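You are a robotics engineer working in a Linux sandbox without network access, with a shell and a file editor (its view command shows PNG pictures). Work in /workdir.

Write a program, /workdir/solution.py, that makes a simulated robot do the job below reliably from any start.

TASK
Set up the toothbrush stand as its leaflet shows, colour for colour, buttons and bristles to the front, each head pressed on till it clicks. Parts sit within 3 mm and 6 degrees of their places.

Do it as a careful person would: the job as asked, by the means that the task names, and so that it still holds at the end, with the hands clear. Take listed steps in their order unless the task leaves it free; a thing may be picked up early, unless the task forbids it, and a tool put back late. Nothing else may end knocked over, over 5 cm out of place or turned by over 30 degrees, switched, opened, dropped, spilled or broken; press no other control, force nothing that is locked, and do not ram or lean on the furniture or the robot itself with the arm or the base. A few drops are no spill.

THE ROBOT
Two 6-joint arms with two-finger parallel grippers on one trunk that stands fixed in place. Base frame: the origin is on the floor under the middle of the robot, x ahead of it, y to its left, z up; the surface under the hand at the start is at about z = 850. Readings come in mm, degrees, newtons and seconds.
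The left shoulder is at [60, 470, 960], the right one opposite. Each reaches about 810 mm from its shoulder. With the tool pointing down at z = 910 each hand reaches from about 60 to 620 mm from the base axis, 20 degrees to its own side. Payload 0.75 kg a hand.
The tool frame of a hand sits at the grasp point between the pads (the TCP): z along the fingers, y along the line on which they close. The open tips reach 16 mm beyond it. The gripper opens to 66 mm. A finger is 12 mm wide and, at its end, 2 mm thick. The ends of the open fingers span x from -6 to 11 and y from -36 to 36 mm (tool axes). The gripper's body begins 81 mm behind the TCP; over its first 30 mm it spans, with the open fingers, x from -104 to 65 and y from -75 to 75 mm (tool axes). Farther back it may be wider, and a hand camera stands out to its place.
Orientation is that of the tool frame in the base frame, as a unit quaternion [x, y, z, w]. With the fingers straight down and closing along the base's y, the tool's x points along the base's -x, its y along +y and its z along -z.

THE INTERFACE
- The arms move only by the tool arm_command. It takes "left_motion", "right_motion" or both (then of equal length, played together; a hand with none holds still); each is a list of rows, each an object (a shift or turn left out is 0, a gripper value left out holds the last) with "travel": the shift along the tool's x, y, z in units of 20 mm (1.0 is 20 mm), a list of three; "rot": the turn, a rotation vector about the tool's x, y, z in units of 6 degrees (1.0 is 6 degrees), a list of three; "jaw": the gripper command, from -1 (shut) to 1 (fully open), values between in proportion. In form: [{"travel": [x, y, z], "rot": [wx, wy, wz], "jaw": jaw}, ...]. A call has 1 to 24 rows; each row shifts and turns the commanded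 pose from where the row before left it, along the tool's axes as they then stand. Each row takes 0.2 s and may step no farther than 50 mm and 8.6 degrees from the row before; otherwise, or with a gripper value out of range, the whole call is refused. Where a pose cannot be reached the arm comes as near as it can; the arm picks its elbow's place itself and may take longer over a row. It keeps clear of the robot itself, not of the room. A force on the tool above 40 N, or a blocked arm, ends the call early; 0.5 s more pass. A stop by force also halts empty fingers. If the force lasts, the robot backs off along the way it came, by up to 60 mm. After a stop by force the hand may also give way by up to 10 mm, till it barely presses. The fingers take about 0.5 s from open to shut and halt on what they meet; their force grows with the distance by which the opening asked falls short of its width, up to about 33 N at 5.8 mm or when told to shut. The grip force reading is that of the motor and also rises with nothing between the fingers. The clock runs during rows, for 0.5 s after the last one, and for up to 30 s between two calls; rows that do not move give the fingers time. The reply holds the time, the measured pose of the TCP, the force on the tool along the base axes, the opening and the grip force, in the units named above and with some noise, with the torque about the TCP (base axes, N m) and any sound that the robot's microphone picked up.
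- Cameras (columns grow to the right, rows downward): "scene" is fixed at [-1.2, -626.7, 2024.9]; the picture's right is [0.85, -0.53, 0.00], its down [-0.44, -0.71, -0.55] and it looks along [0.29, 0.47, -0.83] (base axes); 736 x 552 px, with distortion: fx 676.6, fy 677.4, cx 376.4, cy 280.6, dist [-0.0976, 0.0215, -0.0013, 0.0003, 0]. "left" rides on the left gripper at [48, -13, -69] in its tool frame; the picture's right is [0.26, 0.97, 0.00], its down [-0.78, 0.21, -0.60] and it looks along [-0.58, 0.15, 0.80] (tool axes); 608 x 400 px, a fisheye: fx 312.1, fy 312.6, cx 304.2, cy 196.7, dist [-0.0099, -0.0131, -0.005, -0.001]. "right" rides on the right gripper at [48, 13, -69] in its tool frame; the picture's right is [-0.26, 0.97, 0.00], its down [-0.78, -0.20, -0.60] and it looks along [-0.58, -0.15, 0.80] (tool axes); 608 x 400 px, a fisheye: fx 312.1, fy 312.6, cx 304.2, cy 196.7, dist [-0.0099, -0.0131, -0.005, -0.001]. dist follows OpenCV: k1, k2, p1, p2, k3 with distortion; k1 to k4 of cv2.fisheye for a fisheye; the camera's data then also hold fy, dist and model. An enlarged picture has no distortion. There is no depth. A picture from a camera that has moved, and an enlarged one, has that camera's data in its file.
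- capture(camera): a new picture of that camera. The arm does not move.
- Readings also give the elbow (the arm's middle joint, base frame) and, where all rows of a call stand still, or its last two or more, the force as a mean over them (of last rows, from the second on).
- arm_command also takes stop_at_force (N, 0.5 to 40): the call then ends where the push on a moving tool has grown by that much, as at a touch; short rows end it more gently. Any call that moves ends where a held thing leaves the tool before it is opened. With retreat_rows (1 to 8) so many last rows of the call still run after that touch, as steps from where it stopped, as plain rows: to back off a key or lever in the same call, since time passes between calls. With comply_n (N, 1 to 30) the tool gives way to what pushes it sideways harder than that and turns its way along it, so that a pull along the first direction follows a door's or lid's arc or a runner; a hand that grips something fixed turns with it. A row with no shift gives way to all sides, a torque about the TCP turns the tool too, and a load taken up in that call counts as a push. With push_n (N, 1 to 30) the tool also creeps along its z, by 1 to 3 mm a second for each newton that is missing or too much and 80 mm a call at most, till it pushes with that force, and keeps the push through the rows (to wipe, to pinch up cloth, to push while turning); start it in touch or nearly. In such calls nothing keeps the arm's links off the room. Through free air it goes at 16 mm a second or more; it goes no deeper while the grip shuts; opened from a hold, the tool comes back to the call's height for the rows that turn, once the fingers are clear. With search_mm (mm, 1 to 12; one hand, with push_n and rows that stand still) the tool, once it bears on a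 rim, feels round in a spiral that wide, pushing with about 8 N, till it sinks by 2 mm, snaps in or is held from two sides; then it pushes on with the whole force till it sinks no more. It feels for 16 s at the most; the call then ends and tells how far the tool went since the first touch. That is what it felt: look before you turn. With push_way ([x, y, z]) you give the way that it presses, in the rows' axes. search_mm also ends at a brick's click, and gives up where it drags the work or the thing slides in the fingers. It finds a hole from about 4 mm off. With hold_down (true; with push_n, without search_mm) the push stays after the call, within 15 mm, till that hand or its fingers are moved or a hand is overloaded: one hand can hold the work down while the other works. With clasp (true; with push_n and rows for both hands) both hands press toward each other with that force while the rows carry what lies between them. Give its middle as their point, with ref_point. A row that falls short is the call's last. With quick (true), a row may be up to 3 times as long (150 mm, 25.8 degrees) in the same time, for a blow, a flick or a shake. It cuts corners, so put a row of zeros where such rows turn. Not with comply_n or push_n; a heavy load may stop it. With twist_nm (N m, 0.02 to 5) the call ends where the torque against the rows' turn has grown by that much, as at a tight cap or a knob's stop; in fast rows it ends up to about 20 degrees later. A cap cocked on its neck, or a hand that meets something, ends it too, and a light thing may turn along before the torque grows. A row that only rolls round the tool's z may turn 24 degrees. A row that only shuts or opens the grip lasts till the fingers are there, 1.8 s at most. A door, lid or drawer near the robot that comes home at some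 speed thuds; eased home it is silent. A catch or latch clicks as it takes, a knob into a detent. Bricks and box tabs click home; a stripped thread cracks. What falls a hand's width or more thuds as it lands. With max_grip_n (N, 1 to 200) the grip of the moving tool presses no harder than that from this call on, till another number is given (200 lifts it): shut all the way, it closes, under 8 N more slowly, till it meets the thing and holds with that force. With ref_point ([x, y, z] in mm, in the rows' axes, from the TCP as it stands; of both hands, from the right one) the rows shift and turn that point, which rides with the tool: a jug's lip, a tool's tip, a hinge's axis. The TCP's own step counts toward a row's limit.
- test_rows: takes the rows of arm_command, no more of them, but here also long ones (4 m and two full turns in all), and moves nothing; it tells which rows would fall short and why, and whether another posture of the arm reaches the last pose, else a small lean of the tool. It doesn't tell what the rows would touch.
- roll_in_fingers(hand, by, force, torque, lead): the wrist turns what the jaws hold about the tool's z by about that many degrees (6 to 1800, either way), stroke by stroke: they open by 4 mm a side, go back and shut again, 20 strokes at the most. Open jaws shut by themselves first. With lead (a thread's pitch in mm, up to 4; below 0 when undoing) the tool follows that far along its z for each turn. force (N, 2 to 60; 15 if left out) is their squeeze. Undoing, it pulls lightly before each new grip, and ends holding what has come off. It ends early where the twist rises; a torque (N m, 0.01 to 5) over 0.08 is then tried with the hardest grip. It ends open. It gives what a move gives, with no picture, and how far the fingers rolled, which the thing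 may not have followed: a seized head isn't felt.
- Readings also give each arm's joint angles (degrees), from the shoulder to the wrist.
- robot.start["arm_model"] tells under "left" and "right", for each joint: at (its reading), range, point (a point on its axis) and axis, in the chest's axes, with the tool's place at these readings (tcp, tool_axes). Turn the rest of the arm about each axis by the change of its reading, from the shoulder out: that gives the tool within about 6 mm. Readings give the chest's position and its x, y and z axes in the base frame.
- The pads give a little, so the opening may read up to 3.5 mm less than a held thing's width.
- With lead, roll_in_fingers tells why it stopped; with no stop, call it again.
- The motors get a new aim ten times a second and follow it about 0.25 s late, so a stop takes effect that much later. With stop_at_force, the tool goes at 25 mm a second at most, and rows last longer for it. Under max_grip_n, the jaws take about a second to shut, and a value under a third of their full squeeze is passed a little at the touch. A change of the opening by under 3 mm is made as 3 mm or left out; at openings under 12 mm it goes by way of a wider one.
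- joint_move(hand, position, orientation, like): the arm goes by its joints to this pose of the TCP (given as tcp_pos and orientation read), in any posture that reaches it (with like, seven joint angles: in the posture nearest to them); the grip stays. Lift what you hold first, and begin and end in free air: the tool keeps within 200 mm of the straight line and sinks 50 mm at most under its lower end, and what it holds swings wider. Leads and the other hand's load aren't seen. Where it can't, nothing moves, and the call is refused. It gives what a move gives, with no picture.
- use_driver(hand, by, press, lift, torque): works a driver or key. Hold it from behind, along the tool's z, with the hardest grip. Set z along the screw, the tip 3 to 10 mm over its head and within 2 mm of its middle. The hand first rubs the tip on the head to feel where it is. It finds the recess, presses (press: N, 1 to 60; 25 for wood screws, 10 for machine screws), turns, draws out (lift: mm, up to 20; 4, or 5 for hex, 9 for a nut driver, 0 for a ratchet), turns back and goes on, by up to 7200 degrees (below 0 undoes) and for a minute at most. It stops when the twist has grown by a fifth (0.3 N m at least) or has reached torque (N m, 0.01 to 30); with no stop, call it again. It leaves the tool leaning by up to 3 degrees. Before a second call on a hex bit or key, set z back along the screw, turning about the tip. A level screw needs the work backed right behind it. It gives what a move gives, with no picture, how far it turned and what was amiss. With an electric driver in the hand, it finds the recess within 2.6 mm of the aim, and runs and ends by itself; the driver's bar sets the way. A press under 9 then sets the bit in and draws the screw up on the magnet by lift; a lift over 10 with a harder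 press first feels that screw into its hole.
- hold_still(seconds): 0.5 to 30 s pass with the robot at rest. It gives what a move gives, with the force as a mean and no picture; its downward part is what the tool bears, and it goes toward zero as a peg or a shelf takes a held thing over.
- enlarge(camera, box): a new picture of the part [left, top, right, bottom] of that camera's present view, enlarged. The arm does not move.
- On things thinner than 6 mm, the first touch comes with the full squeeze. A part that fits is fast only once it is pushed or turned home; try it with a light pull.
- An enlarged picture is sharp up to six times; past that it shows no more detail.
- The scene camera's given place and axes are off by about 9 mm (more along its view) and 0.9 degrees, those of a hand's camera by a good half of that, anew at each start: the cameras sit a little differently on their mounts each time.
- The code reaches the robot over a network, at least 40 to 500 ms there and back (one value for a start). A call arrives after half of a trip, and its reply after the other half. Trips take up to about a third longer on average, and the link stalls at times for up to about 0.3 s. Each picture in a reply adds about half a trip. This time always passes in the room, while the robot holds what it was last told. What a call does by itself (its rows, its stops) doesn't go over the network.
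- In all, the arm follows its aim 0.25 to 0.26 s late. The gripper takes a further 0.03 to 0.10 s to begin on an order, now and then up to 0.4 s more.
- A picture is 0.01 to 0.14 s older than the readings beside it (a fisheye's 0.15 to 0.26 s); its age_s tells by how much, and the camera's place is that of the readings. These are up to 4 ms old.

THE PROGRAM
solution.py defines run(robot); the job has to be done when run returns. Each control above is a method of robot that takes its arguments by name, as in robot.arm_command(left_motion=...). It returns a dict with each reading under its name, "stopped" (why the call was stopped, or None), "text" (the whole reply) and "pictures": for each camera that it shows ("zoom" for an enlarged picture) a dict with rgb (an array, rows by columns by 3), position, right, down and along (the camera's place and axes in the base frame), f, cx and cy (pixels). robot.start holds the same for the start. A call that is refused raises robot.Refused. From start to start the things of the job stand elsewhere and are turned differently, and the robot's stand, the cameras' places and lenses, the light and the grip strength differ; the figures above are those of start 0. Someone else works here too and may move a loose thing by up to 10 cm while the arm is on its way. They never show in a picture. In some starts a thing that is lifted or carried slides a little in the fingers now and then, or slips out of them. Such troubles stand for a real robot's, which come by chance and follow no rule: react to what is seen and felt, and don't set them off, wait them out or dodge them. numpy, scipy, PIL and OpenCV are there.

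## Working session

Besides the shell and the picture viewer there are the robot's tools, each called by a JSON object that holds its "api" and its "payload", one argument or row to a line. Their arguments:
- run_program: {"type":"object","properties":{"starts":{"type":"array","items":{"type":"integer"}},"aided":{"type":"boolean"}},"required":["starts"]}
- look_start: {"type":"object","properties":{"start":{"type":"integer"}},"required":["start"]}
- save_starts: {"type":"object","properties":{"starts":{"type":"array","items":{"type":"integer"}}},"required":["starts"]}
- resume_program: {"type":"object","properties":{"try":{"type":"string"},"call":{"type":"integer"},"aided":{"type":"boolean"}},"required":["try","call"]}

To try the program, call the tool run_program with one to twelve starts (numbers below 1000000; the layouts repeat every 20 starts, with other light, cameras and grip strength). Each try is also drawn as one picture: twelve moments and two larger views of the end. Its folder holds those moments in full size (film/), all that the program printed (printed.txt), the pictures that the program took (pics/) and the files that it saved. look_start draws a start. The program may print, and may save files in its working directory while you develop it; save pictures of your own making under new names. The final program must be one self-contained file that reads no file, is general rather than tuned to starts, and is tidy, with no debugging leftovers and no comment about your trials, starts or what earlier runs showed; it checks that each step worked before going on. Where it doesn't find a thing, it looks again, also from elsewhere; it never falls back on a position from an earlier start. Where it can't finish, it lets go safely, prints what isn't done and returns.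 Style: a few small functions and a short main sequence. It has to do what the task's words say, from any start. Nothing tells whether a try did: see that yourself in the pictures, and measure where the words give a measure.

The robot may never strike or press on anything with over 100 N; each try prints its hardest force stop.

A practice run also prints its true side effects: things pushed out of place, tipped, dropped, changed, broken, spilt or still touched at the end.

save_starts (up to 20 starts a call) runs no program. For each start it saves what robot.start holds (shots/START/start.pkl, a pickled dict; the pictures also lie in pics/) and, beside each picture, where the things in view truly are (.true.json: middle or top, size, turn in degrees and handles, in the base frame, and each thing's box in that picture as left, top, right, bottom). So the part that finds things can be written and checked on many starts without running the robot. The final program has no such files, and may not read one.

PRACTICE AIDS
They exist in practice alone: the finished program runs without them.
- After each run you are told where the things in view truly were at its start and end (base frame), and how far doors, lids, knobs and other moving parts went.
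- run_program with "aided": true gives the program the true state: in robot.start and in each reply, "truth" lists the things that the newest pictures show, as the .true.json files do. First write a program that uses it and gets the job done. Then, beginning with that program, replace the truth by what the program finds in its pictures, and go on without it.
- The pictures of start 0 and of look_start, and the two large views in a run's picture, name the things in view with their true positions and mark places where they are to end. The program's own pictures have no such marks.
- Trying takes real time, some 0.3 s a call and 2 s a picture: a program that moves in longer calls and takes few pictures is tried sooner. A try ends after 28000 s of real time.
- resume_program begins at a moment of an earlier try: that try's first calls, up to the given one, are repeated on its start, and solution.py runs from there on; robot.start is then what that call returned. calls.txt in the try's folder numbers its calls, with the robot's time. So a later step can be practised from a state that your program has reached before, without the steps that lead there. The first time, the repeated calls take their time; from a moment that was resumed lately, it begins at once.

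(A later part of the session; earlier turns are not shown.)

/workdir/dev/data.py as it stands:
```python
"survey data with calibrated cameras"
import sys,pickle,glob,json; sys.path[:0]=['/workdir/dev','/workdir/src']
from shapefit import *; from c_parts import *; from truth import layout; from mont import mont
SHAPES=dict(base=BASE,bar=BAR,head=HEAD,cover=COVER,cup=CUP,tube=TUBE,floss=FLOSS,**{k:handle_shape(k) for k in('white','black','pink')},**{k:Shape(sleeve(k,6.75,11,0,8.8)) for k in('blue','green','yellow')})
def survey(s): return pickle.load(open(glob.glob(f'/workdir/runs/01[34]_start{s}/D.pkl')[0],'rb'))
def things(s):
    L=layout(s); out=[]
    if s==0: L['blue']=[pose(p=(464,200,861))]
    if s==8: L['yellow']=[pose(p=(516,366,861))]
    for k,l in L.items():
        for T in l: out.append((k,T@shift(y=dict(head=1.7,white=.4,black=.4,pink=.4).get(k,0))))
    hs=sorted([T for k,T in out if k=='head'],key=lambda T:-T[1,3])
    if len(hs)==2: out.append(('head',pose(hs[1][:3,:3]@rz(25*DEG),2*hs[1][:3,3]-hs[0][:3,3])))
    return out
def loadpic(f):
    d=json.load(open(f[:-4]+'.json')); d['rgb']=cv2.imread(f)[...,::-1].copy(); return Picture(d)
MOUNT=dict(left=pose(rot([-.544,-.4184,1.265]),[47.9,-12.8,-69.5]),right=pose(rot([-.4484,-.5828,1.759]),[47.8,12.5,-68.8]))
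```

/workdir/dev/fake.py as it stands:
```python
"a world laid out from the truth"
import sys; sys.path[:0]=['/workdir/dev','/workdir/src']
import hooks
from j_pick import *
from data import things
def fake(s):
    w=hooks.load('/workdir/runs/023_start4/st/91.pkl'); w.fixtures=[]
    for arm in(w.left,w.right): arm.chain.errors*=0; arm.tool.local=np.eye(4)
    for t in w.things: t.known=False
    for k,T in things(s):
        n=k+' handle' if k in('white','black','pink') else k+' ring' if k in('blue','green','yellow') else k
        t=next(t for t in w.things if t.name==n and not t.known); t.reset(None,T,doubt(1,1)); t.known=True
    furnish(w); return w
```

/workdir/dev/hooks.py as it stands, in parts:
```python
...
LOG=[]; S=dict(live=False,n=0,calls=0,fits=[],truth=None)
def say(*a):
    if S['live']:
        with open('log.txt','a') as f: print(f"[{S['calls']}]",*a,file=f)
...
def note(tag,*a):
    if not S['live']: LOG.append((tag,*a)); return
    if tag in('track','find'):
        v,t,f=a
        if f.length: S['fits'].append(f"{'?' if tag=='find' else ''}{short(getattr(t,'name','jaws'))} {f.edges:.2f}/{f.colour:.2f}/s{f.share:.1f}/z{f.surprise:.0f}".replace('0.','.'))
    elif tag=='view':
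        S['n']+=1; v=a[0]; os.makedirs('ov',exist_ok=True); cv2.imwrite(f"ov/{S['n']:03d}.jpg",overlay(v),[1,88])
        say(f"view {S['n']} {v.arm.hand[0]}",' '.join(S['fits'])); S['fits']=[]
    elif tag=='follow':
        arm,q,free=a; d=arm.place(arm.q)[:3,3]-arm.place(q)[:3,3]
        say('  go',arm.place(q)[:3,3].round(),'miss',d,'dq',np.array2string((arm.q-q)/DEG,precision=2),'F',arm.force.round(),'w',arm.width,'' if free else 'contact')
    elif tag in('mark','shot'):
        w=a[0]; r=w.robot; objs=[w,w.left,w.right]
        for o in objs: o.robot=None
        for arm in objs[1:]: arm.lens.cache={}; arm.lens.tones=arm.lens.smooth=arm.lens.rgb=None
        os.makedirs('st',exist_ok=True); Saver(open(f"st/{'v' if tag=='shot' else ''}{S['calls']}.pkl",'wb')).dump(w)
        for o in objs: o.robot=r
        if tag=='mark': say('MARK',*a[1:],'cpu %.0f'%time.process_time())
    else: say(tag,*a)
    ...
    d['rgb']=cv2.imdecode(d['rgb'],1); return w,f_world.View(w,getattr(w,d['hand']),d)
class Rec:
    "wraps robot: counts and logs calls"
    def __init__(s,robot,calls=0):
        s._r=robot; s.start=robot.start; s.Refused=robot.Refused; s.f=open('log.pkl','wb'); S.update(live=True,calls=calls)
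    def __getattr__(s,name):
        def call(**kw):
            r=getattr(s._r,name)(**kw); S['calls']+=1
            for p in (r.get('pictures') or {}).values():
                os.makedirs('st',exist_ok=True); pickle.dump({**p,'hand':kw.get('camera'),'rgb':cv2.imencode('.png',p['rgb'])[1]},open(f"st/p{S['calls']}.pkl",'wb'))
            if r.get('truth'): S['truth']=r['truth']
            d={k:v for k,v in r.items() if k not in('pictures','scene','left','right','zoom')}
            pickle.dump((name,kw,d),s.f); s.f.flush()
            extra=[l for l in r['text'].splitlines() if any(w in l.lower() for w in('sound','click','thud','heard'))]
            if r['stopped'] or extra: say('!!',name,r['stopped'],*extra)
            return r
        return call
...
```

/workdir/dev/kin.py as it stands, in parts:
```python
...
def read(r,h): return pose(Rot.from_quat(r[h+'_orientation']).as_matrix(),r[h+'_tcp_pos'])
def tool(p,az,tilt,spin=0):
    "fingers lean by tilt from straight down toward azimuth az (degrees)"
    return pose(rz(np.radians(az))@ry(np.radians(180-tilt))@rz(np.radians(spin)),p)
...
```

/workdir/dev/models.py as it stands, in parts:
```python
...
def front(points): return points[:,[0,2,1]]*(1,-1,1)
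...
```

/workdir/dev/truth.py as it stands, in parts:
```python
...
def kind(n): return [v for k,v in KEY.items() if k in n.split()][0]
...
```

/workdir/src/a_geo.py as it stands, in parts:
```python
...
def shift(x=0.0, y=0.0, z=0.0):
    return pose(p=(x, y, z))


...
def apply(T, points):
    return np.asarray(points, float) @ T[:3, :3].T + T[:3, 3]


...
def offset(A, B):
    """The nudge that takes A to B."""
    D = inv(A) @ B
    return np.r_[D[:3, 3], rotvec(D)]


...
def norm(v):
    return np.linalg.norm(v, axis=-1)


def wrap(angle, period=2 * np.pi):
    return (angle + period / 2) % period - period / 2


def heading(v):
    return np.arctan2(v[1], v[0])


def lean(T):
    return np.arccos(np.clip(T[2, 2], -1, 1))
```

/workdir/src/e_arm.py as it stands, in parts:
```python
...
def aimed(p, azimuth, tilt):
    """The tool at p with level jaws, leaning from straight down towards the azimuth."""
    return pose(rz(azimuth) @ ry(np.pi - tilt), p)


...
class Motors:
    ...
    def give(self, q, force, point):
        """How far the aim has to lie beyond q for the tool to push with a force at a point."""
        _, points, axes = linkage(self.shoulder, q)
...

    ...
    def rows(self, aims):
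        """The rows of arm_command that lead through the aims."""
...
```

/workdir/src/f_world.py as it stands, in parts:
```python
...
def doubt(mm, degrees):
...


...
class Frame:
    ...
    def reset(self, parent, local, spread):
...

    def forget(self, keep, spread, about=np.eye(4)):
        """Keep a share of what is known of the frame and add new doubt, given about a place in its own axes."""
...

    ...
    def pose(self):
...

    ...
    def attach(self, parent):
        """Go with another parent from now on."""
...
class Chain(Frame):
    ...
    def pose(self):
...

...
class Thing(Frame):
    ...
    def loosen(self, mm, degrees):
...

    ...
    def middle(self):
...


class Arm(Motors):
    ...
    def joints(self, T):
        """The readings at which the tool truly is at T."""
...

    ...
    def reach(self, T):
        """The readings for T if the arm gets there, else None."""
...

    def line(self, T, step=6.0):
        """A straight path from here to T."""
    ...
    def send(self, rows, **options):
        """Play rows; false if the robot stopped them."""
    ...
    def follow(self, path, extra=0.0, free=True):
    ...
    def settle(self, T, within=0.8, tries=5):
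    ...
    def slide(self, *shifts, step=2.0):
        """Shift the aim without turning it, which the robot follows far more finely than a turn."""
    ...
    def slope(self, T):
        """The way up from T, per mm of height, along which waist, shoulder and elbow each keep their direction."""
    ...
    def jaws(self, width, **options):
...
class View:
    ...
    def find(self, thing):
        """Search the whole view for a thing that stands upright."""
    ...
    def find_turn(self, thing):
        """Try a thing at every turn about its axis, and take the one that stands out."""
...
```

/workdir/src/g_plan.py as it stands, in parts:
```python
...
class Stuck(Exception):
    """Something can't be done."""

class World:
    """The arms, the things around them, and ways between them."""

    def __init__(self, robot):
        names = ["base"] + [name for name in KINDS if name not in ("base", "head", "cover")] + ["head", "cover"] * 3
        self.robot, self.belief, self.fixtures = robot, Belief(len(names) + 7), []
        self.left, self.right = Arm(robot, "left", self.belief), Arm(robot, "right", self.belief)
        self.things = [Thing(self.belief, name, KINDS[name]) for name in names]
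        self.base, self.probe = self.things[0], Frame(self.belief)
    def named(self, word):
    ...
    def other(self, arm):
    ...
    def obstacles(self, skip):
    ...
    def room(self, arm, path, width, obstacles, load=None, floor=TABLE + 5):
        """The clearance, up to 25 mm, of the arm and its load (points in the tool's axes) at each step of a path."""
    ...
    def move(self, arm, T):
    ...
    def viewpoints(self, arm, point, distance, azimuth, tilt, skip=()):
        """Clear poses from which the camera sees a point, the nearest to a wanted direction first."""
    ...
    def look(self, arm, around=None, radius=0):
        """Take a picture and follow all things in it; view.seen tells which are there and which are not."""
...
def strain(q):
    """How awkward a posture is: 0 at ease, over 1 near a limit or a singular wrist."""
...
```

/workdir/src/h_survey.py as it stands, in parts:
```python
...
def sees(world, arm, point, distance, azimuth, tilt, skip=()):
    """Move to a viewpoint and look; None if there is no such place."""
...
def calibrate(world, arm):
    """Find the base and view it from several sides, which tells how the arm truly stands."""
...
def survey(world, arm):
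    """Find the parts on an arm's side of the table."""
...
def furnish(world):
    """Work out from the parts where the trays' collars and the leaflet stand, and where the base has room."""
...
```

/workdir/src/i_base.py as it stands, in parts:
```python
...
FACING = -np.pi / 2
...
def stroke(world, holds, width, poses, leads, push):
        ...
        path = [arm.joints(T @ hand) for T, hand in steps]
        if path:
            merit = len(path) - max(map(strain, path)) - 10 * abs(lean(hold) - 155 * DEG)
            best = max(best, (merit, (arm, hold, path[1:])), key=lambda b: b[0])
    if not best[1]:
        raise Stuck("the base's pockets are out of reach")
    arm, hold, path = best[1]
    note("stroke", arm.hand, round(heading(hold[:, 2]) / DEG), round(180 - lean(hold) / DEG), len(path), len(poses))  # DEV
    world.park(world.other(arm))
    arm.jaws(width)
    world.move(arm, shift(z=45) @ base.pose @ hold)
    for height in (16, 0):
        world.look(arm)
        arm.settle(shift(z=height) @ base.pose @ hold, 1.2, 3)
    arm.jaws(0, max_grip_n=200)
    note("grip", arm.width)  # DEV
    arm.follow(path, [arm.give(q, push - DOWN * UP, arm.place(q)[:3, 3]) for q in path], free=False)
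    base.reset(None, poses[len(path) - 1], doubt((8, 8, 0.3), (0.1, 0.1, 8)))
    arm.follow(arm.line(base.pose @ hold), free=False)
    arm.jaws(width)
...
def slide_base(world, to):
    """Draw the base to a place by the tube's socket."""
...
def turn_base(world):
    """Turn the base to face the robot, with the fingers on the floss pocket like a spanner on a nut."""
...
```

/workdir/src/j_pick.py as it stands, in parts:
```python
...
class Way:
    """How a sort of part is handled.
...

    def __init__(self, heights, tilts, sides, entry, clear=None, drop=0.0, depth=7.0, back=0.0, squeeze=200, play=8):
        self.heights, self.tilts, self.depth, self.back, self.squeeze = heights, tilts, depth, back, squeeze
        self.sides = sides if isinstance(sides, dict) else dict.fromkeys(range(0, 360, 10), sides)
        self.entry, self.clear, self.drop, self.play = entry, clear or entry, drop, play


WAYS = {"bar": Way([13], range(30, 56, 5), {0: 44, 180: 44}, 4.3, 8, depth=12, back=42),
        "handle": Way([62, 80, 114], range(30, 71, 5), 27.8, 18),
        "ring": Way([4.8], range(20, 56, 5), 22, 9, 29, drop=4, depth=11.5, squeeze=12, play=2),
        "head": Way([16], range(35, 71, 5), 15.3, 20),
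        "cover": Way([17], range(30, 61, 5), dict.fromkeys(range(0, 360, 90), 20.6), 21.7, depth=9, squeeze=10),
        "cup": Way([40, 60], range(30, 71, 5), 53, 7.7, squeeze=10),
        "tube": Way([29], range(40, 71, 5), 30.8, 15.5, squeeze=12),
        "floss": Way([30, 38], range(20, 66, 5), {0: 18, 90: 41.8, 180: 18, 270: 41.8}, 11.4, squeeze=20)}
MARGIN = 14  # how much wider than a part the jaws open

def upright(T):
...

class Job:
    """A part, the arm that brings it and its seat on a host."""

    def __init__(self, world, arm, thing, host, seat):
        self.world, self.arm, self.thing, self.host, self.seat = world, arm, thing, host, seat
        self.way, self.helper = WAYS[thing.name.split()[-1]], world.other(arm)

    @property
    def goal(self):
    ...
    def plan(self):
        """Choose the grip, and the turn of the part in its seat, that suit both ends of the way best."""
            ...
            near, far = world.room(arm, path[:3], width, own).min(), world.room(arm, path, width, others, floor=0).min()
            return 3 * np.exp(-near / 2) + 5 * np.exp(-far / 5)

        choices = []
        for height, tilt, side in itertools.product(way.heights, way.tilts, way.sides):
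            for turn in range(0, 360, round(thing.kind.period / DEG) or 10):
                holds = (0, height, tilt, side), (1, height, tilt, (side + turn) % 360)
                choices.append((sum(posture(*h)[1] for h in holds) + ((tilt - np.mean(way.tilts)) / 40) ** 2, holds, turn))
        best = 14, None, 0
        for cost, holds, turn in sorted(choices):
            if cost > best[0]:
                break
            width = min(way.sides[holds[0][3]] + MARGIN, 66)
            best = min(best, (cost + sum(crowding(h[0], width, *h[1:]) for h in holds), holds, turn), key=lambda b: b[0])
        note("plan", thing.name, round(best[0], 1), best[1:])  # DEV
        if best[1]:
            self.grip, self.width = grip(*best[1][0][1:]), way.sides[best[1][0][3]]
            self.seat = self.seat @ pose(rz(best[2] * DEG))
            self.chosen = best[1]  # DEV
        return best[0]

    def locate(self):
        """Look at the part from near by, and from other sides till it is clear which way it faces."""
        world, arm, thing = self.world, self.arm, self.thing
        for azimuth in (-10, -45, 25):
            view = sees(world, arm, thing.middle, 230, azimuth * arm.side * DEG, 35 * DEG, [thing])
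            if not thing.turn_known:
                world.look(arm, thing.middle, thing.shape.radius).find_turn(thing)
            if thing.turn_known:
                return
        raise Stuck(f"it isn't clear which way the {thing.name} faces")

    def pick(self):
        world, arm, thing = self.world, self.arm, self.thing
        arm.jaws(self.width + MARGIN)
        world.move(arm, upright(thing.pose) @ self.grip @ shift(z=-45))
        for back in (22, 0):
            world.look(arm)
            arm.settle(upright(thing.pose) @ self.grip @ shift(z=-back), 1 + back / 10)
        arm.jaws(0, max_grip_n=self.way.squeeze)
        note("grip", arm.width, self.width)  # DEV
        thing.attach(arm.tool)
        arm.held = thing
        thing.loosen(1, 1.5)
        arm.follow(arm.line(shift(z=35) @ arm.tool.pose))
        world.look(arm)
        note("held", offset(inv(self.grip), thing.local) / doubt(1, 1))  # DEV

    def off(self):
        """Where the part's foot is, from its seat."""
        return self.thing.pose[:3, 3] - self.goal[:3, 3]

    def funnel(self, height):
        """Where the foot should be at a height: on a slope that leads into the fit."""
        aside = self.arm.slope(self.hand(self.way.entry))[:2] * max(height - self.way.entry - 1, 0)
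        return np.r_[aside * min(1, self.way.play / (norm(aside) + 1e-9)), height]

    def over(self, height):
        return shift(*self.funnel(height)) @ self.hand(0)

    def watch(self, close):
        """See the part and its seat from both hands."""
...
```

```bash
cd /workdir; python - <<'E'
s=open('src/j_pick.py').read()
head=s[:s.index('    def locate(self):')]
head=head.replace('''class Job:''','''class Lost(Stuck):
    """A part isn't where it was thought to be."""


class Job:''')
body='''    def locate(self):
        """Look at the part from near by, and from other sides till it is clear where it is and which way it faces."""
        world, arm, thing = self.world, self.arm, self.thing
        thing.loosen((3, 3, 0.3), (0.2, 0.2, 3))
        for azimuth in (-10, -45, 25, -70, 55):
            if not thing.known:
                survey(world, arm)
            if not thing.known:
                break
            view = sees(world, arm, thing.middle, 230, azimuth * arm.side * DEG, 35 * DEG, [thing])
            if view and view.seen[thing] is False:
                thing.known = False
                view.find(thing)
                note("MOVED", thing.name, thing.known, thing.pose[:3, 3])  # DEV
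            elif view and view.seen[thing]:
                if not thing.turn_known:
                    world.look(arm, thing.middle, thing.shape.radius).find_turn(thing)
                if thing.turn_known:
                    return
        raise Stuck(f"the {thing.name} isn't clearly to be seen")

    def grasp(self):
        """Come up to the part along the fingers, looking on the way, and shut them on it."""
        world, arm, thing = self.world, self.arm, self.thing
        arm.jaws(self.width + MARGIN)
        world.move(arm, upright(thing.pose) @ self.grip @ shift(z=-45))
        for back in (22, 0):
            if world.look(arm).seen[thing] is False:
                raise Lost(f"the {thing.name} has moved")
            arm.settle(upright(thing.pose) @ self.grip @ shift(z=-back), 1 + back / 10)
        arm.jaws(0, max_grip_n=self.way.squeeze)
        note("grip", arm.width, self.width)  # DEV
        if not -6 < arm.width - self.width < 4:
            raise Lost(f"the fingers missed the {thing.name}")
        thing.attach(arm.tool)
        arm.held, thing.placed = thing, False
        thing.loosen(1, 1.5)

    def follow_held(self):
        """See how the part sits in the fingers, even if it has slid there."""
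        for _ in range(3):
            if self.arm.width < self.width - 6:
                raise Lost(f"the {self.thing.name} has slipped out")
            if self.world.look(self.arm).seen[self.thing] is not False:
                return
            note("SLID", self.thing.name)  # DEV
            self.thing.loosen(4, 8)

    def off(self):
        """Where the part's foot is, from its seat."""
        return self.thing.pose[:3, 3] - self.goal[:3, 3]

    def twist(self):
        return wrap(heading((inv(self.goal) @ self.thing.pose)[:, 0]), self.thing.kind.period or 1e-9)

    def funnel(self, height):
        """Where the foot should be at a height: on a slope that leads into the fit."""
        aside = self.arm.slope(self.hand(self.way.entry))[:2] * max(height - self.way.entry - 1, 0)
        return np.r_[aside * min(1, self.way.play / (norm(aside) + 1e-9)), height]

    def over(self, height):
        return shift(*self.funnel(height)) @ self.hand(0)

    def watch(self, height):
        """See the part and its seat from both hands, enlarged around a height over the seat."""
        self.arm.tool.forget(0.7, doubt(0.8, 0.3))
        self.thing.loosen(0.3, (0.8, 0.8, 0.6))
        self.host.loosen(0.2, 0.2)
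        views = [self.world.look(arm, apply(self.goal, height * UP), 25 + self.thing.shape.high[0]) for arm in (self.arm, self.helper)]
        note("rel", offset(self.goal, self.thing.pose) / doubt(1, 1))  # DEV
        return any(view.seen[self.thing] for view in views)

    def bring(self):
        world, arm, way = self.world, self.arm, self.way
        arm.follow(arm.line(shift(z=35) @ arm.tool.pose))
        self.follow_held()
        note("held", offset(inv(self.grip), self.thing.local) / doubt(1, 1))  # DEV
        world.move(arm, self.over(way.clear + 24))
        azimuth = heading(arm.tool.pose[:, 2]) + arm.side * np.pi / 2
        for T in itertools.islice(world.viewpoints(self.helper, apply(self.goal, (0, 0, way.entry)), 250, azimuth, 45 * DEG, [self.thing, self.host]), 1):
            world.move(self.helper, T)

    def lower(self, height, step, patience=np.inf):
        """Come down to a height in steps; false if the part stays behind by more than patience."""
        lag, trace = 0, []
        for _ in range(20):
            now = self.off()
            if now[2] <= height or lag > patience:
                break
            aside = (self.funnel(now[2] - step) - self.funnel(now[2]) + 0.6 * (self.funnel(now[2]) - now)) * (1, 1, 0)
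            self.arm.slide(aside * (now[2] > self.way.entry - self.way.loose) - step * UP)
            lag = max(lag + step + self.off()[2] - now[2], 0) * (now[2] < self.way.entry + 2.5)
            trace.append(rz(-self.arm.q[0]) @ self.off() - self.way.entry * UP)  # DEV
        note("lower", *trace)  # DEV
        return self.off()[2] <= height

    def enter(self):
        arm, way = self.arm, self.way
        for attempt in range(8):
            arm.tool.forget(0.7, doubt(0.8, 0.3))
            self.thing.loosen(1.5, 2.5)
            self.follow_held()
            self.world.look(self.helper)
            arm.follow(arm.line(self.over(way.clear + 16), 3))
            self.lower(way.entry + 9, 4)
            self.watch(way.entry + 5)
            if self.lower(way.entry - 3.3, 2.5, 8):
                self.lower(way.drop + 2.5, 3.5, 7)
                note("down", attempt, offset(self.goal, self.thing.pose) / doubt(1, 1), arm.force)  # DEV
                return
            arm.follow(arm.line(self.over(way.clear + 24)))
        raise Stuck(f"the {self.thing.name} doesn't go in")

    def align(self):
        """Turn a part that stands in its seat to face the front."""
        for _ in range(3):
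            self.thing.loosen(0.3, (0.5, 0.5, 2))
            self.watch(0.62 * self.thing.shape.high[2])
            if abs(self.twist()) < 1.8 * DEG:
                return
            self.arm.follow(self.arm.line(self.hand(self.off()[2]), 3), free=False)

    def press(self):
        """Push straight down, harder and harder, till it clicks."""
        arm, q = self.arm, self.arm.q
        point, aim, trim, start = self.thing.pose[:3, 3], arm.aim, np.zeros(6), arm.tool.pose
        for force in (5, 10, 14, 18, 22, 26, 30):
            trim += 0.7 * (arm.joints(shift(z=arm.tool.pose[2, 3] - start[2, 3]) @ start) - arm.q)
            done = arm.send(arm.rows(np.linspace(arm.aim, aim + arm.give(q, -force * UP, point) + trim, 4)[1:]) + [{}])
            note("press", force, offset(self.goal, self.thing.pose) / doubt(1, 1), arm.force, arm.width)  # DEV
            self.clicked = self.clicked or "snap" in arm.heard or "click" in arm.heard
            if self.clicked or not done or self.off()[2] < -4:
                break
        arm.send(arm.rows(np.linspace(arm.aim, arm.q - arm.sag(arm.q) + arm.bias, 6)[1:]) + [{}])

    def release(self):
        world, arm, thing = self.world, self.arm, self.thing
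        arm.follow([arm.q], free=False)
        arm.jaws(self.width + MARGIN)
        thing.reset(self.host, self.seat @ pose(rz(self.twist()), 4 * UP * (not self.clicked)), doubt(1.5, (2.5, 2.5, 4)))
        arm.held, thing.placed = None, True
        arm.follow(arm.line(arm.tool.pose @ shift(z=-50)))
        self.host.loosen(0.3, 0.5)

    def sits(self):
        """Look whether the part sits as it should."""
        seen = self.world.look(self.arm).seen[self.thing]
        seen = self.watch(0.62 * self.thing.shape.high[2]) or seen
        note("END", self.thing.name, seen, self.clicked, offset(self.goal, self.thing.pose) / doubt(1, 1))  # DEV
        note("truth", self)  # DEV
        if not seen:
            raise Lost(f"the {self.thing.name} isn't in its place")
        return self.clicked and norm(self.off()) < 2.4 and abs(self.twist()) < 3.5 * DEG and lean(inv(self.goal) @ self.thing.pose) < 4 * DEG

    def seat_it(self):
        if self.way.turns:
            self.align()
        if not self.clicked:
            self.press()
        self.release()

    def do(self):
        self.world.park(self.helper)
        self.locate()
        if self.plan() >= 14:
            raise Stuck(f"the {self.thing.name} is out of reach")
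        self.grasp()
        self.bring()
        self.enter()
        self.seat_it()
        for again in range(3):
            if self.sits() or again == 2:
                break
            if not self.clicked and not again:
                self.grip, self.width = shift(z=11) @ self.grip, 13
            self.grasp()
            self.watch(self.way.entry + 5)
            self.arm.follow(self.arm.line(self.hand(self.off()[2]), 3), free=False)
            self.seat_it()
        note("mark", self.world, self.thing.name)  # DEV


def easiest(world, word, host, seat):
    """The job that brings the handiest of some like parts to a seat."""
    jobs = [Job(world, world.right, thing, host, seat) for thing in world.named(word) if not thing.placed]
    world.park(world.left)
    for job in jobs:
        if not job.thing.turn_known:
            job.locate()
    return min(jobs, key=Job.plan)


def jobs(world):
    left, right, base = world.left, world.right, world.base
    bar, = world.named("bar")
    in_the_way = norm(bar.pose[:2, 3] - world.pivot[:2]) < 170
    if in_the_way:
        yield Job(world, left, bar, base, shift(*ROW, DECK))
    turn_base(world)
    slide_base(world, world.site)
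    note("mark", world, "faced")  # DEV
    yield Job(world, left, bar, base, shift(*ROW, DECK))
    bar.local = bar.local @ pose(rz(np.pi * (bar.local[0, 0] < 0)))
    handles = [world.named(f"{colour} handle")[0] for colour in ("pink", "black", "white")]
    for handle, x in zip(handles, (65, 0, -65)):
        yield Job(world, left, handle, bar, shift(x))
    for handle, colour in zip(handles, ("green", "yellow", "blue")):
        yield Job(world, left, world.named(f"{colour} ring")[0], handle, shift(z=136))
    for handle in handles[::-1]:
        if not any(t.parent is handle for t in world.named("head")):
            yield easiest(world, "head", handle, pose(rz(-heading((inv(base.pose) @ handle.pose)[:, 0]) / 2), 145 * UP))
    for head in sorted(world.named("head"), key=lambda t: -t.pose[1, 3]):
        if not any(t.parent is head for t in world.named("cover")):
            yield easiest(world, "cover", head, shift(0, -3.75, 54.3))
    for name, at in (("cup", CUP_AT), ("tube", TUBE_AT), ("floss", FLOSS_AT)):
        yield Job(world, right, world.named(name)[0], base, shift(*at, DECK))
'''
head=head.replace("back=0.0, squeeze=200, play=8):","back=0.0, squeeze=200, play=8, loose=4, turns=False):")
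head=head.replace("self.entry, self.clear, self.drop, self.play = entry, clear or entry, drop, play","self.entry, self.clear, self.drop, self.play, self.loose, self.turns = entry, clear or entry, drop, play, loose, turns")
head=head.replace("range(30, 71, 5), 27.8, 18)","range(30, 71, 5), 27.8, 18, turns=True)").replace("15.3, 20)","15.3, 20, turns=True)").replace("15.5, squeeze=12)","15.5, squeeze=12, turns=True)").replace("depth=9, squeeze=10)","depth=9, squeeze=10, loose=22)")
head=head.replace('''world.other(arm)

    @property''','''world.other(arm)
        self.clicked = thing.name != "head"

    @property''')
open('src/j_pick.py','w').write(head+body)

s=open('dev/hooks.py').read()
s=s.replace('''    elif tag in('mark','shot'):''','''    elif tag=='truth':
        j=a[0]; TR=S['seen']
        def tp(t):
            c=[x for x in TR if x['k']==key(t.name)]
            if not c: return None
            x=min(c,key=lambda x:norm(np.array(x['centre'])-t.middle)); return x
        x,b,h=tp(j.thing),tp(j.world.base),tp(j.host)
        if x and b:
            B=pose(rz(b['yaw']*DEG),(*b['centre'][:2],850)); per=j.thing.kind.period/DEG or 1e-9
            E=inv(j.world.base.pose)@j.thing.pose
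            say('TRUE',j.thing.name,'at',apply(inv(B),x['centre']),'yaw %.0f'%wrap(x['yaw']-b['yaw'],per),'tilt',x['tilt'],'| est',apply(E,j.thing.shape.middle),'yaw %.1f'%wrap(heading(E[:,0])/DEG,per),'age',S['calls']-x['call'])
    elif tag in('mark','shot'):''')
s=s.replace('''            if r.get('truth'): S['truth']=r['truth']
''','''            if r.get('truth') and r.get('pictures'): spy(r['truth'])
''')
s=s.replace('''class Rec:''','''def key(n):
    n=n.split(); return next((k for k in('base','bar','white','black','pink','blue','green','yellow','cover','head','cup','tube','floss') if k in n),' '.join(n))
S['seen']=[]
def spy(truth):
    "keeps the newest true places and logs what has moved"
    truth=truth['things'] if isinstance(truth,dict) else truth
    for t in truth:
        if 'centre' not in t: continue
        t=dict(t,k=key(t['name']),call=S['calls']); same=[x for x in S['seen'] if x['k']==t['k']]
        d=lambda x:norm(np.subtract(x['centre'],t['centre'])); old=min(same,key=d) if same else None
        if old and (d(old)<12 or t['k'] not in('head','cover')): S['seen'].remove(old)
        if old and (d(old)>3 or abs(t['tilt']-old['tilt'])>3 or abs(wrap(t['yaw']-old['yaw'],360))>3): S.setdefault('moves',[]).append(f"{t['k']} {t['centre']} y{t['yaw']:.0f} t{t['tilt']} d{d(old):.0f}".replace('.0',''))
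        S['seen'].append(t)
    if S.get('moves'): say('  spy','; '.join(S.pop('moves')))
class Rec:''')
open('dev/hooks.py','w').write(s)
E
cat > solution.py <<'E'
import os; os.environ['OMP_NUM_THREADS']=os.environ['OPENBLAS_NUM_THREADS']='1'
import sys; sys.path[:0]=['/workdir/dev','/workdir/src']
import hooks,traceback
from j_pick import *
def run(robot):
    robot=hooks.Rec(robot); w=World(robot); w.park(w.left)
    try:
        for arm in (w.right,w.left): calibrate(w,arm); survey(w,arm); w.park(arm)
        note('unknown',[t.name for t in w.things if not t.known])
        furnish(w); note('mark',w,'surveyed')
        for j in jobs(w):
            if not j.thing.placed: j.do()
        w.park(w.left); w.park(w.right); print('done')
    except Exception as e:
        note('FAIL',traceback.format_exc()); print('FAIL',repr(e))
E
export OMP_NUM_THREADS=1 OPENBLAS_NUM_THREADS=1
cat > tmp/u4.py <<'E'
import sys; sys.path[:0]=['/workdir/dev']
from fake import *
import i_base, time
class Done(Exception): pass
def trial(s):
    w=fake(s); out=[]
    def park(arm): raise Done
    w.park=park
    real=i_base.stroke
    def stroke(world,holds,width,poses,leads,push):
        try: real(world,holds,width,poses,leads,push)
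        except Done: pass
        _,hand,az,tilt,n,N=[l for l in hooks.LOG if l[0]=='stroke'][-1]
        out.append(f"{'T' if width==40 else 'S'}{hand[0]}{az},{tilt}:{n}/{N}"); w.base.reset(None,poses[n-1],doubt(1,1))
    i_base.stroke=stroke; t=time.time()
    try:
        bar,=w.named('bar')
        if norm(bar.pose[:2,3]-w.pivot[:2])<170:
            j=Job(w,w.left,bar,w.base,shift(*ROW,DECK)); out.append('bar %.1f'%j.plan()); bar.reset(w.base,j.seat,doubt(1,1))
        turn_base(w); slide_base(w,w.site)
    except Stuck as e: out.append(str(e))
    i_base.stroke=real
    print(s,*out,'%.0fs'%(time.time()-t),round(heading(w.base.pose[:,0])/DEG),flush=True)
for s in range(20): trial(s)
E
python tmp/u4.py
```

```text
0 Sl40,25:13/13 Tr180,25:21/21 Tl0,25:14/14 Sl0,25:13/13 2s -90
1 Sl-120,25:7/7 Tr0,25:21/21 Tr180,25:17/17 Sl0,25:13/13 2s -90
2 Sl0,25:12/12 Tl0,25:21/21 Tl0,25:12/12 Sl0,25:13/13 1s -90
3 Sl120,25:7/7 Tr180,25:21/21 Tr180,25:17/17 Sl0,25:13/13 1s -90
4 Sl160,25:8/8 Tl180,25:21/21 Tr180,25:21/21 Tr180,25:15/15 Sl0,25:13/13 2s -90
5 Sl180,25:5/5 Tl0,25:21/21 Tl0,25:21/21 Tl0,25:13/13 Sl0,25:13/13 2s -90
6 Sl60,25:14/14 Tr180,25:21/21 Tr180,25:13/13 Sl0,25:13/13 2s -90
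7 Sl60,25:7/7 Tr180,25:19/19 Sl0,25:13/13 1s -90
8 Sr0,25:10/10 Tl0,40:21/21 Tl0,25:17/17 Sl0,25:13/13 1s -90
9 Sl60,25:10/10 Tl0,25:21/21 Tl0,25:15/15 Sl0,25:13/13 2s -90
10 bar 12.8 Sl-100,35:20/20 Tl180,18:21/21 Tl0,10:21/21 Tr180,18:20/20 Sl40,25:13/13 1s -90
11 bar 14.0 Sl60,25:28/28 1s -93
12 Sl0,25:10/10 Tl0,25:21/21 Tl0,25:16/16 Sl0,25:13/13 2s -90
13 Sr0,25:7/7 Tr0,18:21/21 Sl0,25:13/13 1s -87
14 Sl-80,25:11/11 Tl0,32:21/21 Tl0,25:16/16 Sl0,25:14/14 2s -90
15 Sr0,25:12/12 Tr180,25:13/13 Sl20,25:13/13 2s -90
16 Sl-120,25:9/9 Tl0,25:21/21 Tl0,25:17/17 Sl0,25:13/13 2s -90
17 Tl180,25:21/21 Tr180,25:21/21 Tr180,25:16/16 Sl0,25:14/14 1s -90
18 Sl60,25:9/9 Tr180,25:21/21 Tl0,25:18/18 Sl0,25:13/13 2s -90
19 Sl180,25:8/8 Tl0,18:21/21 Tl0,32:21/21 Tl0,25:18/18 Sl0,25:13/13 2s -90
```

```bash
cd /workdir; export OMP_NUM_THREADS=1 OPENBLAS_NUM_THREADS=1
cat > tmp/u5.py <<'E'
import sys; sys.path[:0]=['/workdir/dev']
from fake import *
for s in (10,11):
    w=fake(s); bar,=w.named('bar')
    for arm in(w.left,w.right):
        j=Job(w,arm,bar,w.base,shift(*ROW,DECK)); print(s,arm.hand,j.plan(),hooks.LOG[-1])
        way=j.way
        for tilt in (20,30,40,55):
            o=[]
            for E in (upright(bar.pose),j.goal):
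                for side in (0,180):
                    T=E@pose(rz(side*DEG))@aimed((-way.back,0,13),0,tilt*DEG)@shift(-2.3,0,-way.depth); q=arm.reach(T)
                    o.append('--' if q is None else '%.1f/%.0f'%(strain(q),w.room(arm,[q],58,w.obstacles([w.left,w.right,bar,w.base]),floor=0)[0]))
            print('  ',tilt,o)
E
python tmp/u5.py
```

```text
10 left 12.82183223259915 ('plan', 'bar', np.float64(12.8), (((0, 13, 30, 180), (1, 13, 30, 180)), 0))
   20 ['--', '0.0/25', '--', '0.0/25']
   30 ['--', '0.0/-2', '--', '0.0/13']
   40 ['--', '0.0/-36', '--', '0.0/-3']
   55 ['--', '0.0/-32', '--', '0.0/-28']
10 right 2.1325133732514328 ('plan', 'bar', np.float64(2.1), (((0, 13, 30, 0), (1, 13, 30, 0)), 0))
   20 ['0.0/25', '--', '0.4/25', '--']
   30 ['0.1/25', '--', '0.0/25', '--']
   40 ['0.8/24', '--', '0.0/25', '--']
   55 ['0.8/-3', '--', '0.0/19', '--']
11 left 14 ('plan', 'bar', 14, (None, 0))
   20 ['0.0/25', '0.0/25', '0.0/-4', '--']
   30 ['0.6/25', '0.4/25', '0.0/-8', '--']
   40 ['--', '0.5/24', '0.0/-12', '--']
   55 ['--', '0.2/-3', '0.0/-19', '--']
11 right 6.000145610845328 ('plan', 'bar', np.float64(6.0), (((0, 13, 30, 0), (1, 13, 30, 180)), 180))
   20 ['0.0/25', '--', '--', '--']
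   30 ['0.0/25', '--', '0.2/2', '--']
   40 ['0.0/24', '--', '0.0/-1', '--']
   55 ['0.0/-3', '--', '0.0/-7', '--']
```

```bash
cd /workdir; python - <<'E'
def sub(f,a,b):
    s=open(f).read(); assert s.count(a)==1,(f,a,s.count(a)); open(f,'w').write(s.replace(a,b))
f='src/j_pick.py'
s=open(f).read()
a,b=s.index('    def locate(self):'),s.index('    def grasp(self):')
s=s[:a]+s[b:]
s=s[:s.index('def easiest')]
s=s.replace('''        self.locate()
        if self.plan() >= 14:
            raise Stuck(f"the {self.thing.name} is out of reach")
''','')
s=s.replace('''self.clicked = thing.name != "head"''','''self.clicked = thing.name != "head" or host is world.base
        self.cost = self.plan()''')
s=s.replace('best = 14, None, 0','best = HOPELESS, None, 0').replace('MARGIN = 14 ','HOPELESS = 14  # the cost of a grip that won\'t do\nMARGIN = 14 ')
s=s.replace('Way([13], range(30, 56, 5)','Way([13], range(20, 56, 5)')
s=s.replace('''        note("plan", thing.name, round(best[0], 1), best[1:])  # DEV
''','''        self.chosen = best  # DEV
''').replace('''            self.chosen = best[1]  # DEV
''','')
s=s.replace('''        self.world.park(self.helper)
        self.grasp()''','''        note("plan", self.thing.name, self.arm.hand, round(self.cost, 1), self.chosen[1:])  # DEV
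        self.world.park(self.helper)
        self.grasp()''')
s=s.replace('''class Lost(Stuck):
    """A part isn't where it was thought to be."""


''','')
open(f,'w').write(s.rstrip()+'\n')
sub('src/g_plan.py','''class World:''','''class Lost(Stuck):
    """A part isn't where it was thought to be."""


class World:''')
open('src/h_survey.py','a').write('''

def locate(world, thing):
    """Look at a part from near by, and from other sides till it is clear where it is and which way it faces."""
    arm = world.left if thing.middle[1] > world.site[1] else world.right
    world.park(world.other(arm))
    thing.loosen((3, 3, 0.3), (0.2, 0.2, 3))
    for azimuth in (-10, -45, 25, -70, 55):
        if not thing.known:
            survey(world, arm)
        if not thing.known:
            break
        view = sees(world, arm, thing.middle, 230, azimuth * arm.side * DEG, 35 * DEG, [thing])
        if view and view.seen[thing] is False:
            thing.known = False
            view.find(thing)
            note("MOVED", thing.name, thing.known, thing.pose[:3, 3])  # DEV
        elif view and view.seen[thing]:
            if not thing.turn_known:
                world.look(arm, thing.middle, thing.shape.radius).find_turn(thing)
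            if thing.turn_known:
                return
    raise Stuck(f"the {thing.name} isn't clearly to be seen")
''')
open('src/k_main.py','w').write('''from j_pick import *  # DEV

# ---------------------------------------------------------------- the job

def easiest(world, things, host, seat):
    return min((Job(world, arm, thing, host, seat) for arm in (world.left, world.right) for thing in things), key=lambda job: job.cost)


def put(world, word, host, seat):
    """Bring a part of a sort to a seat; where no arm reaches both ends, by way of the cup's socket."""
    for thing in world.named(word):  # DEV
        if thing.placed and thing.parent is host and norm(thing.local[:3, 3] - seat[:3, 3]) < 9:  # DEV
            return thing  # DEV
    for _ in range(6):
        things = [thing for thing in world.named(word) if not thing.placed]
        for thing in things:
            locate(world, thing)
        job = direct = easiest(world, things, host, seat)
        if job.cost >= HOPELESS:
            job = easiest(world, things, world.base, shift(*CUP_AT, DECK))
        if job.cost >= HOPELESS:
            raise Stuck(f"the {word} is out of reach")
        try:
            job.do()
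        except Lost as trouble:
            note("LOST", trouble)  # DEV
            job.give_up()
        if job is direct and job.thing.placed:
            return job.thing
        job.thing.placed = False
    raise Stuck(f"the {word} can't be put in its place")


def look_around(world):
    world.park(world.left)
    for arm in (world.right, world.left):
        calibrate(world, arm)
        survey(world, arm)
        world.park(arm)
    note("unknown", [t.name for t in world.things if not t.known])  # DEV
    furnish(world)
    note("mark", world, "surveyed")  # DEV


def set_up(world):
    base, (bar,) = world.base, world.named("bar")
    if norm(bar.pose[:2, 3] - world.pivot[:2]) < 170:
        put(world, "bar", base, shift(*ROW, DECK))
    if not any(t.placed for t in world.named("handle")):  # DEV
        turn_base(world)
        slide_base(world, world.site)
        note("mark", world, "faced")  # DEV
    if not bar.placed:
        put(world, "bar", base, shift(*ROW, DECK))
    bar.local = bar.local @ pose(rz(np.pi * (bar.local[0, 0] < 0)))
    handles = [put(world, f"{colour} handle", bar, shift(x)) for colour, x in (("pink", 65), ("black", 0), ("white", -65))]
    for handle, colour in zip(handles, ("green", "yellow", "blue")):
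        put(world, f"{colour} ring", handle, shift(z=136))
    heads = [put(world, "head", handle, pose(rz(-heading(handle.local[:, 0]) / 2), 145 * UP)) for handle in handles[::-1]]
    for head in heads:
        put(world, "cover", head, shift(0, -3.75, 54.3))
    for word, at in (("cup", CUP_AT), ("tube", TUBE_AT), ("floss", FLOSS_AT)):
        put(world, word, base, shift(*at, DECK))
''')
sub(f,'''    def do(self):''','''    def give_up(self):
        """Open the hand and draw it back from a part that isn't where it should be."""
        arm, thing = self.arm, self.thing
        arm.jaws(self.width + MARGIN)
        arm.held, thing.placed = None, False
        thing.attach(None)
        arm.follow(arm.line(shift(z=15) @ arm.tool.pose @ shift(z=-40)))

    def do(self):''')
sub('dev/fake.py','from j_pick','from k_main')
E
cat > solution.py <<'E'
import os; os.environ['OMP_NUM_THREADS']=os.environ['OPENBLAS_NUM_THREADS']='1'
import sys; sys.path[:0]=['/workdir/dev','/workdir/src']
import hooks,traceback
from k_main import *
def run(robot):
    robot=hooks.Rec(robot); w=World(robot)
    try:
        look_around(w); set_up(w)
        w.park(w.left); w.park(w.right); print('done')
    except Exception as e:
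        note('FAIL',traceback.format_exc()); print('FAIL',repr(e))
E
export OMP_NUM_THREADS=1 OPENBLAS_NUM_THREADS=1
cat > tmp/pl4.py <<'E'
import sys; sys.path[:0]=['/workdir/dev']
from fake import *
import k_main,time
out=[]
def do(j):
    out.append('%s%s%.1f'%(j.thing.name[0],j.arm.hand[0].upper(),j.cost)); j.thing.reset(j.host,j.seat,doubt(1,1)); j.thing.placed=True
Job.do=do; k_main.locate=lambda w,t:None; k_main.turn_base=lambda w:None
k_main.slide_base=lambda w,p:w.base.reset(None,pose(rz(FACING),p),doubt(1,1))
for s in eval(sys.argv[1]):
    w=fake(s); out.clear(); t=time.time()
    try: set_up(w)
    except Stuck as e: out.append(str(e))
    print(s,*out,'%.0fs'%(time.time()-t),flush=True)
E
python tmp/pl4.py "range(10)" > tmp/a.txt & python tmp/pl4.py "range(10,20)" > tmp/b.txt; wait; cat tmp/a.txt tmp/b.txt
```

```text
0 bL4.5 pL0.2 bL1.2 wL0.2 gL0.6 yL0.6 bL0.6 hR1.9 hR2.2 hR2.6 cR0.5 cR0.3 cR0.9 cR0.3 tR3.5 fR0.5 21s
1 bL5.0 pL0.2 bL1.2 wL0.2 gL0.7 yL0.6 bL0.6 hR1.9 hR2.1 hR4.0 cR0.4 cR0.5 cR0.4 cR0.3 tR0.9 fR0.7 20s
2 bL2.2 pL0.2 bL1.3 wL0.2 gL0.6 yL0.6 bL0.6 hL1.9 hR2.7 hR2.1 the cover is out of reach 14s
3 bL6.1 pL0.2 bL1.8 wL0.2 gL1.3 yL0.6 bL0.6 hR1.9 hR2.2 hR2.3 cR0.4 cR0.5 cR0.6 cR0.3 tR4.2 fR0.5 19s
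4 bL3.1 pL0.2 bL2.1 wL0.2 gL0.9 yL0.6 bL0.6 hR1.9 hR2.2 hR2.3 cR0.5 cR0.4 cR6.4 cR0.3 tR2.1 fR0.8 18s
5 bL3.4 pL0.2 bL1.3 wL0.2 gL0.6 yL0.6 bL0.6 hR2.1 hR2.2 hR2.2 cR0.5 cR0.3 cR1.2 cR0.4 tR2.5 fR0.7 20s
6 bL2.6 pL0.2 bL2.3 wL0.2 gL1.0 yL0.6 bL0.6 hR1.9 hR1.9 hR1.9 cR0.5 cR2.5 cR13.2 cR0.3 tR5.2 fR0.5 18s
7 bL7.3 pL0.2 bL3.4 wL0.2 gL1.8 yL0.6 bL0.6 hR2.2 hR2.2 hR2.4 cR3.1 cR0.4 cR0.7 cR0.5 tR2.8 fR0.7 16s
8 bL3.7 pL0.2 bL1.3 wL0.2 gL0.6 yL0.6 bL0.6 hR2.0 hR1.9 hR2.1 cR2.3 cR2.2 cR1.5 cR0.3 tR3.0 fR0.7 18s
9 bL3.6 pL0.2 bL1.2 wL0.2 gL0.6 yL0.6 bL0.6 hR2.2 hR2.8 hR2.6 cR1.6 cR1.3 cR1.1 cR0.3 tR2.7 fR0.5 19s
10 bR2.0 pL0.2 bL2.2 wL0.2 gL1.0 yL0.6 bL0.6 hR1.9 hR2.1 hR2.3 cR0.5 cR1.2 cR3.7 cR0.3 tR2.3 fR0.5 18s
11 bR5.9 pL0.2 bL1.4 wL0.2 gL0.6 yL0.6 bL0.6 hL1.9 hR2.8 hR4.2 cR2.1 cR0.7 cR11.8 cR0.3 tR0.8 fR0.9 22s
12 bL1.7 pL0.2 bL1.2 wL0.2 gL0.6 yL0.6 bL0.6 hR2.1 hR2.2 hR1.9 cR0.5 cR0.7 cR1.1 cR0.3 tR2.9 fR0.6 20s
13 bL3.4 pL0.2 bL2.5 wL0.2 gL1.0 yL0.6 bL0.6 hR1.9 hR2.1 hR2.1 cR0.5 cR0.5 cR0.3 cR0.3 tR0.8 fR0.5 18s
14 bL2.4 pL0.2 bL1.3 wL0.2 gL0.6 yL0.6 bL0.6 hR2.0 hR1.9 hR1.9 cR1.8 cR2.0 cR1.9 cR0.3 tR1.2 fR0.6 18s
15 bL7.1 pL0.2 bL4.0 wL0.2 gL1.4 yL0.6 bL0.6 hR1.9 hR1.9 hR1.9 cR0.4 cR0.4 cR1.4 cR0.3 tR0.8 fR0.5 20s
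16 bL1.0 pL0.2 bL1.1 wL0.2 gL0.6 yL0.6 bL0.6 hL2.0 hR2.2 hR1.9 cR1.1 cR3.6 the cover is out of reach 17s
17 bL4.2 pL0.2 bL1.9 wL0.2 gL0.9 yL0.6 bL0.6 hR1.9 hR2.2 hR4.0 cR0.5 cR0.3 cR1.0 cR0.3 tR0.8 fR0.5 18s
18 bL3.2 pL0.2 bL1.2 wL0.2 gL0.7 yL0.6 bL0.6 hR1.9 hR2.2 hR2.3 cR0.4 cR0.4 cR0.5 cR0.3 tR4.7 fR0.7 20s
19 bL2.5 pL0.2 bL1.3 wL0.2 gL0.6 yL0.6 bL0.6 hR2.2 hR2.9 hR6.2 cR1.8 cR0.4 cR5.1 cR0.3 tR0.8 fR0.8 19s
```

```bash
cd /workdir; export OMP_NUM_THREADS=1 OPENBLAS_NUM_THREADS=1
cat > tmp/pl5.py <<'E'
import sys; sys.path[:0]=['/workdir/dev']
from fake import *
for s in eval(sys.argv[1]):
    w=fake(s); w.base.reset(None,pose(rz(FACING),w.site),doubt(1,1)); bar,=w.named('bar'); bar.reset(w.base,shift(*ROW,DECK),doubt(1,1))
    H=[]
    for c,x,r,h in zip(('white','black','pink'),(-65,0,65),w.named('ring'),w.named('head')):
        t,=w.named(c+' handle'); t.reset(bar,shift(x),doubt(1,1)); r.reset(t,shift(z=136),doubt(1,1)); h.reset(t,shift(z=145),doubt(1,1)); H.append(h)
    def row(arm,E,skip):
        o=[]
        for side in range(0,360,90):
            az=wrap(heading(E[:,0])+side*DEG)/DEG; r=''
            for tilt in range(10,81,10):
                T=E@pose(rz(side*DEG))@aimed((0,0,17),0,tilt*DEG)@shift(-2.3,0,-9); path=[arm.reach(P) for P in (T,T@shift(z=-20),T@shift(z=-45),shift(z=32)@T)]
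                if any(q is None for q in path): r+=' --'; continue
                c=3*max(map(strain,path))**2+5*np.exp(-w.room(arm,path,35,w.obstacles([w.left,w.right,*skip]),floor=0).min()/5); r+='%3.0f'%min(c,99)
            if r.strip(' -'): o.append('%4.0f:%s'%(az,r))
        return ' |'.join(o)
    print(s,w.site)
    for c in w.named('cover'): print(' pick',c.pose[:2,3],row(w.right,c.pose,[c]))
    for h in H[::2]:
        for arm in(w.right,w.left): print(' place',arm.hand[0],h.pose[1,3].round(),row(arm,h.pose@shift(0,-3.75,54.3),[h,h.parent]))
E
python tmp/pl5.py "[2,6,11,16]"
```

```text
2 [405.35  70.99 850.  ]
 pick [ 580. -297.]   93:  0  0  0  0  0 13 99 99 | -87:  0  2 -- -- -- -- -- -- |   3:  0  0  2 17 29 36 99 99
 pick [ 464. -152.]  105: 43 76 99 99 99 99 99 99 |-165: 71 -- -- -- -- -- -- -- | -75:  3  1 79 -- -- -- -- -- |  15: 60 15  1  1  1 13 99 99
 pick [ 451. -313.]  -64:  0  0 14 12 11 13 99 99 |  26:  0  0  2 -- -- -- -- -- | 116:  0  0  0  0  0 13 99 99
 place r 136.0   90: -- -- -- -- -- -- 49 52
 place l 136.0  -90: --  0  0  0  0  0  0  0 |   0:  4  0  0  0  0  0  0  0
 place r 6.0    0: -- -- -- --  3  0  0  0 |  90: -- -- --  2  0  0  0  0
 place l 6.0  -90: -- -- --  1  1 13 46 52 |   0: -- -- -- --  1  0  0  0
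6 [363.36 -25.   850.  ]
 pick [ 537. -354.] -105: 79 96 86 64 -- -- -- -- | -15: 20 96 99 95 49 62 99 99 |  75: 12  8 20 16 13 20 99 99 | 165:  8  2 -- -- -- -- -- --
 pick [ 412. -226.]   27:  0  0  2 --  6 18 -- -- | 117:  0  1  6 25 85 99 99 99 | -63:  0  1 99 99 62 99 99 99
 pick [ 439. -397.]  -17:  1  0  1  1  0 13 99 -- |  73:  0  0  0  0  0 13 99 99 | 163:  2  3 10 30 -- -- -- -- |-107:  0  2  8 54 69 99 99 --
 place r 40.0    0: -- -- -- -- --  1  0  0 |  90: -- -- --  1  1 13 46 52
 place l 40.0  -90: -- --  0  0  0  0  0  0 |   0: -- --  1  0  0  0  0  0
 place r -90.0    0: --  0  0  0  0  0  0  0 |  90: --  0  0  0  0  0  0  0
 place l -90.0  -90: -- -- -- --  3 13 46 52
11 [314.36  51.93 850.  ]
 pick [ 406. -300.]  135: 18  1  0  0  0 13 99 99 |-135:  5  1  2 23 -- -- -- -- | -45: 90 99 60 27  3 13 99 99 |  45: 22 41 99 99 99 99 99 --
 pick [ 522. -308.]  139:  0  0  0  3 -- -- -- -- |-131:  0  1 -- -- -- -- -- -- | -41:  0  0  1 29 99 99 99 99 |  49:  0  0  0  0  1 13 99 99
 pick [ 501. -190.] -116:  1 -- -- -- -- -- -- -- | -26:  9 23 39 45 65 99 99 99 |  64:  1  3 11 27 30 28 99 99 | 154: 10 35 -- -- -- -- -- --
 place r 117.0   90: -- -- -- --  2 13 46 52
 place l 117.0  -90:  0  0  0  0  0  0  0  0 |   0:  0  0  0  0  0  0  0  0
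 place r -13.0    0: -- --  2  0  0  0  0  0 |  90: --  2  0  0  0  0  0  0
 place l -13.0  -90: -- --  0  0  1 13 46 52 |   0: -- -- --  2  0  0  0  0
16 [313.35  30.73 850.  ]
 pick [ 403. -204.]  -41:  7  6  7 45 41 21 99 99 |  49:  6  2  2  6  5 17 -- -- | 139:  6 11 16 93 99 99 99 99
 pick [ 309. -359.]   61:  0  0  0  0  0 13 -- -- | 151:  0  0  0  0  2 13 99 99 |-119:  0  0  0  0  1 14 99 -- | -29:  0  0  0  0  0 13 99 --
 pick [ 472. -157.]  -63:  6  7 14 99 99 -- -- -- |  27: 56 65 25 49 68 75 99 -- | 117: 54 87 99 99 99 99 99 99
 place r 96.0   90: -- -- -- --  1 13 46 52
 place l 96.0  -90:  0  0  0  0  0  0  0  0 |   0:  1  0  0  0  0  0  0  0
 place r -34.0    0: --  4  0  0  0  0  0  0 |  90: --  0  0  0  0  0  0  0
 place l -34.0  -90: -- --  2  0  1 13 46 52 |   0: -- -- -- --  2  0  0  0
```

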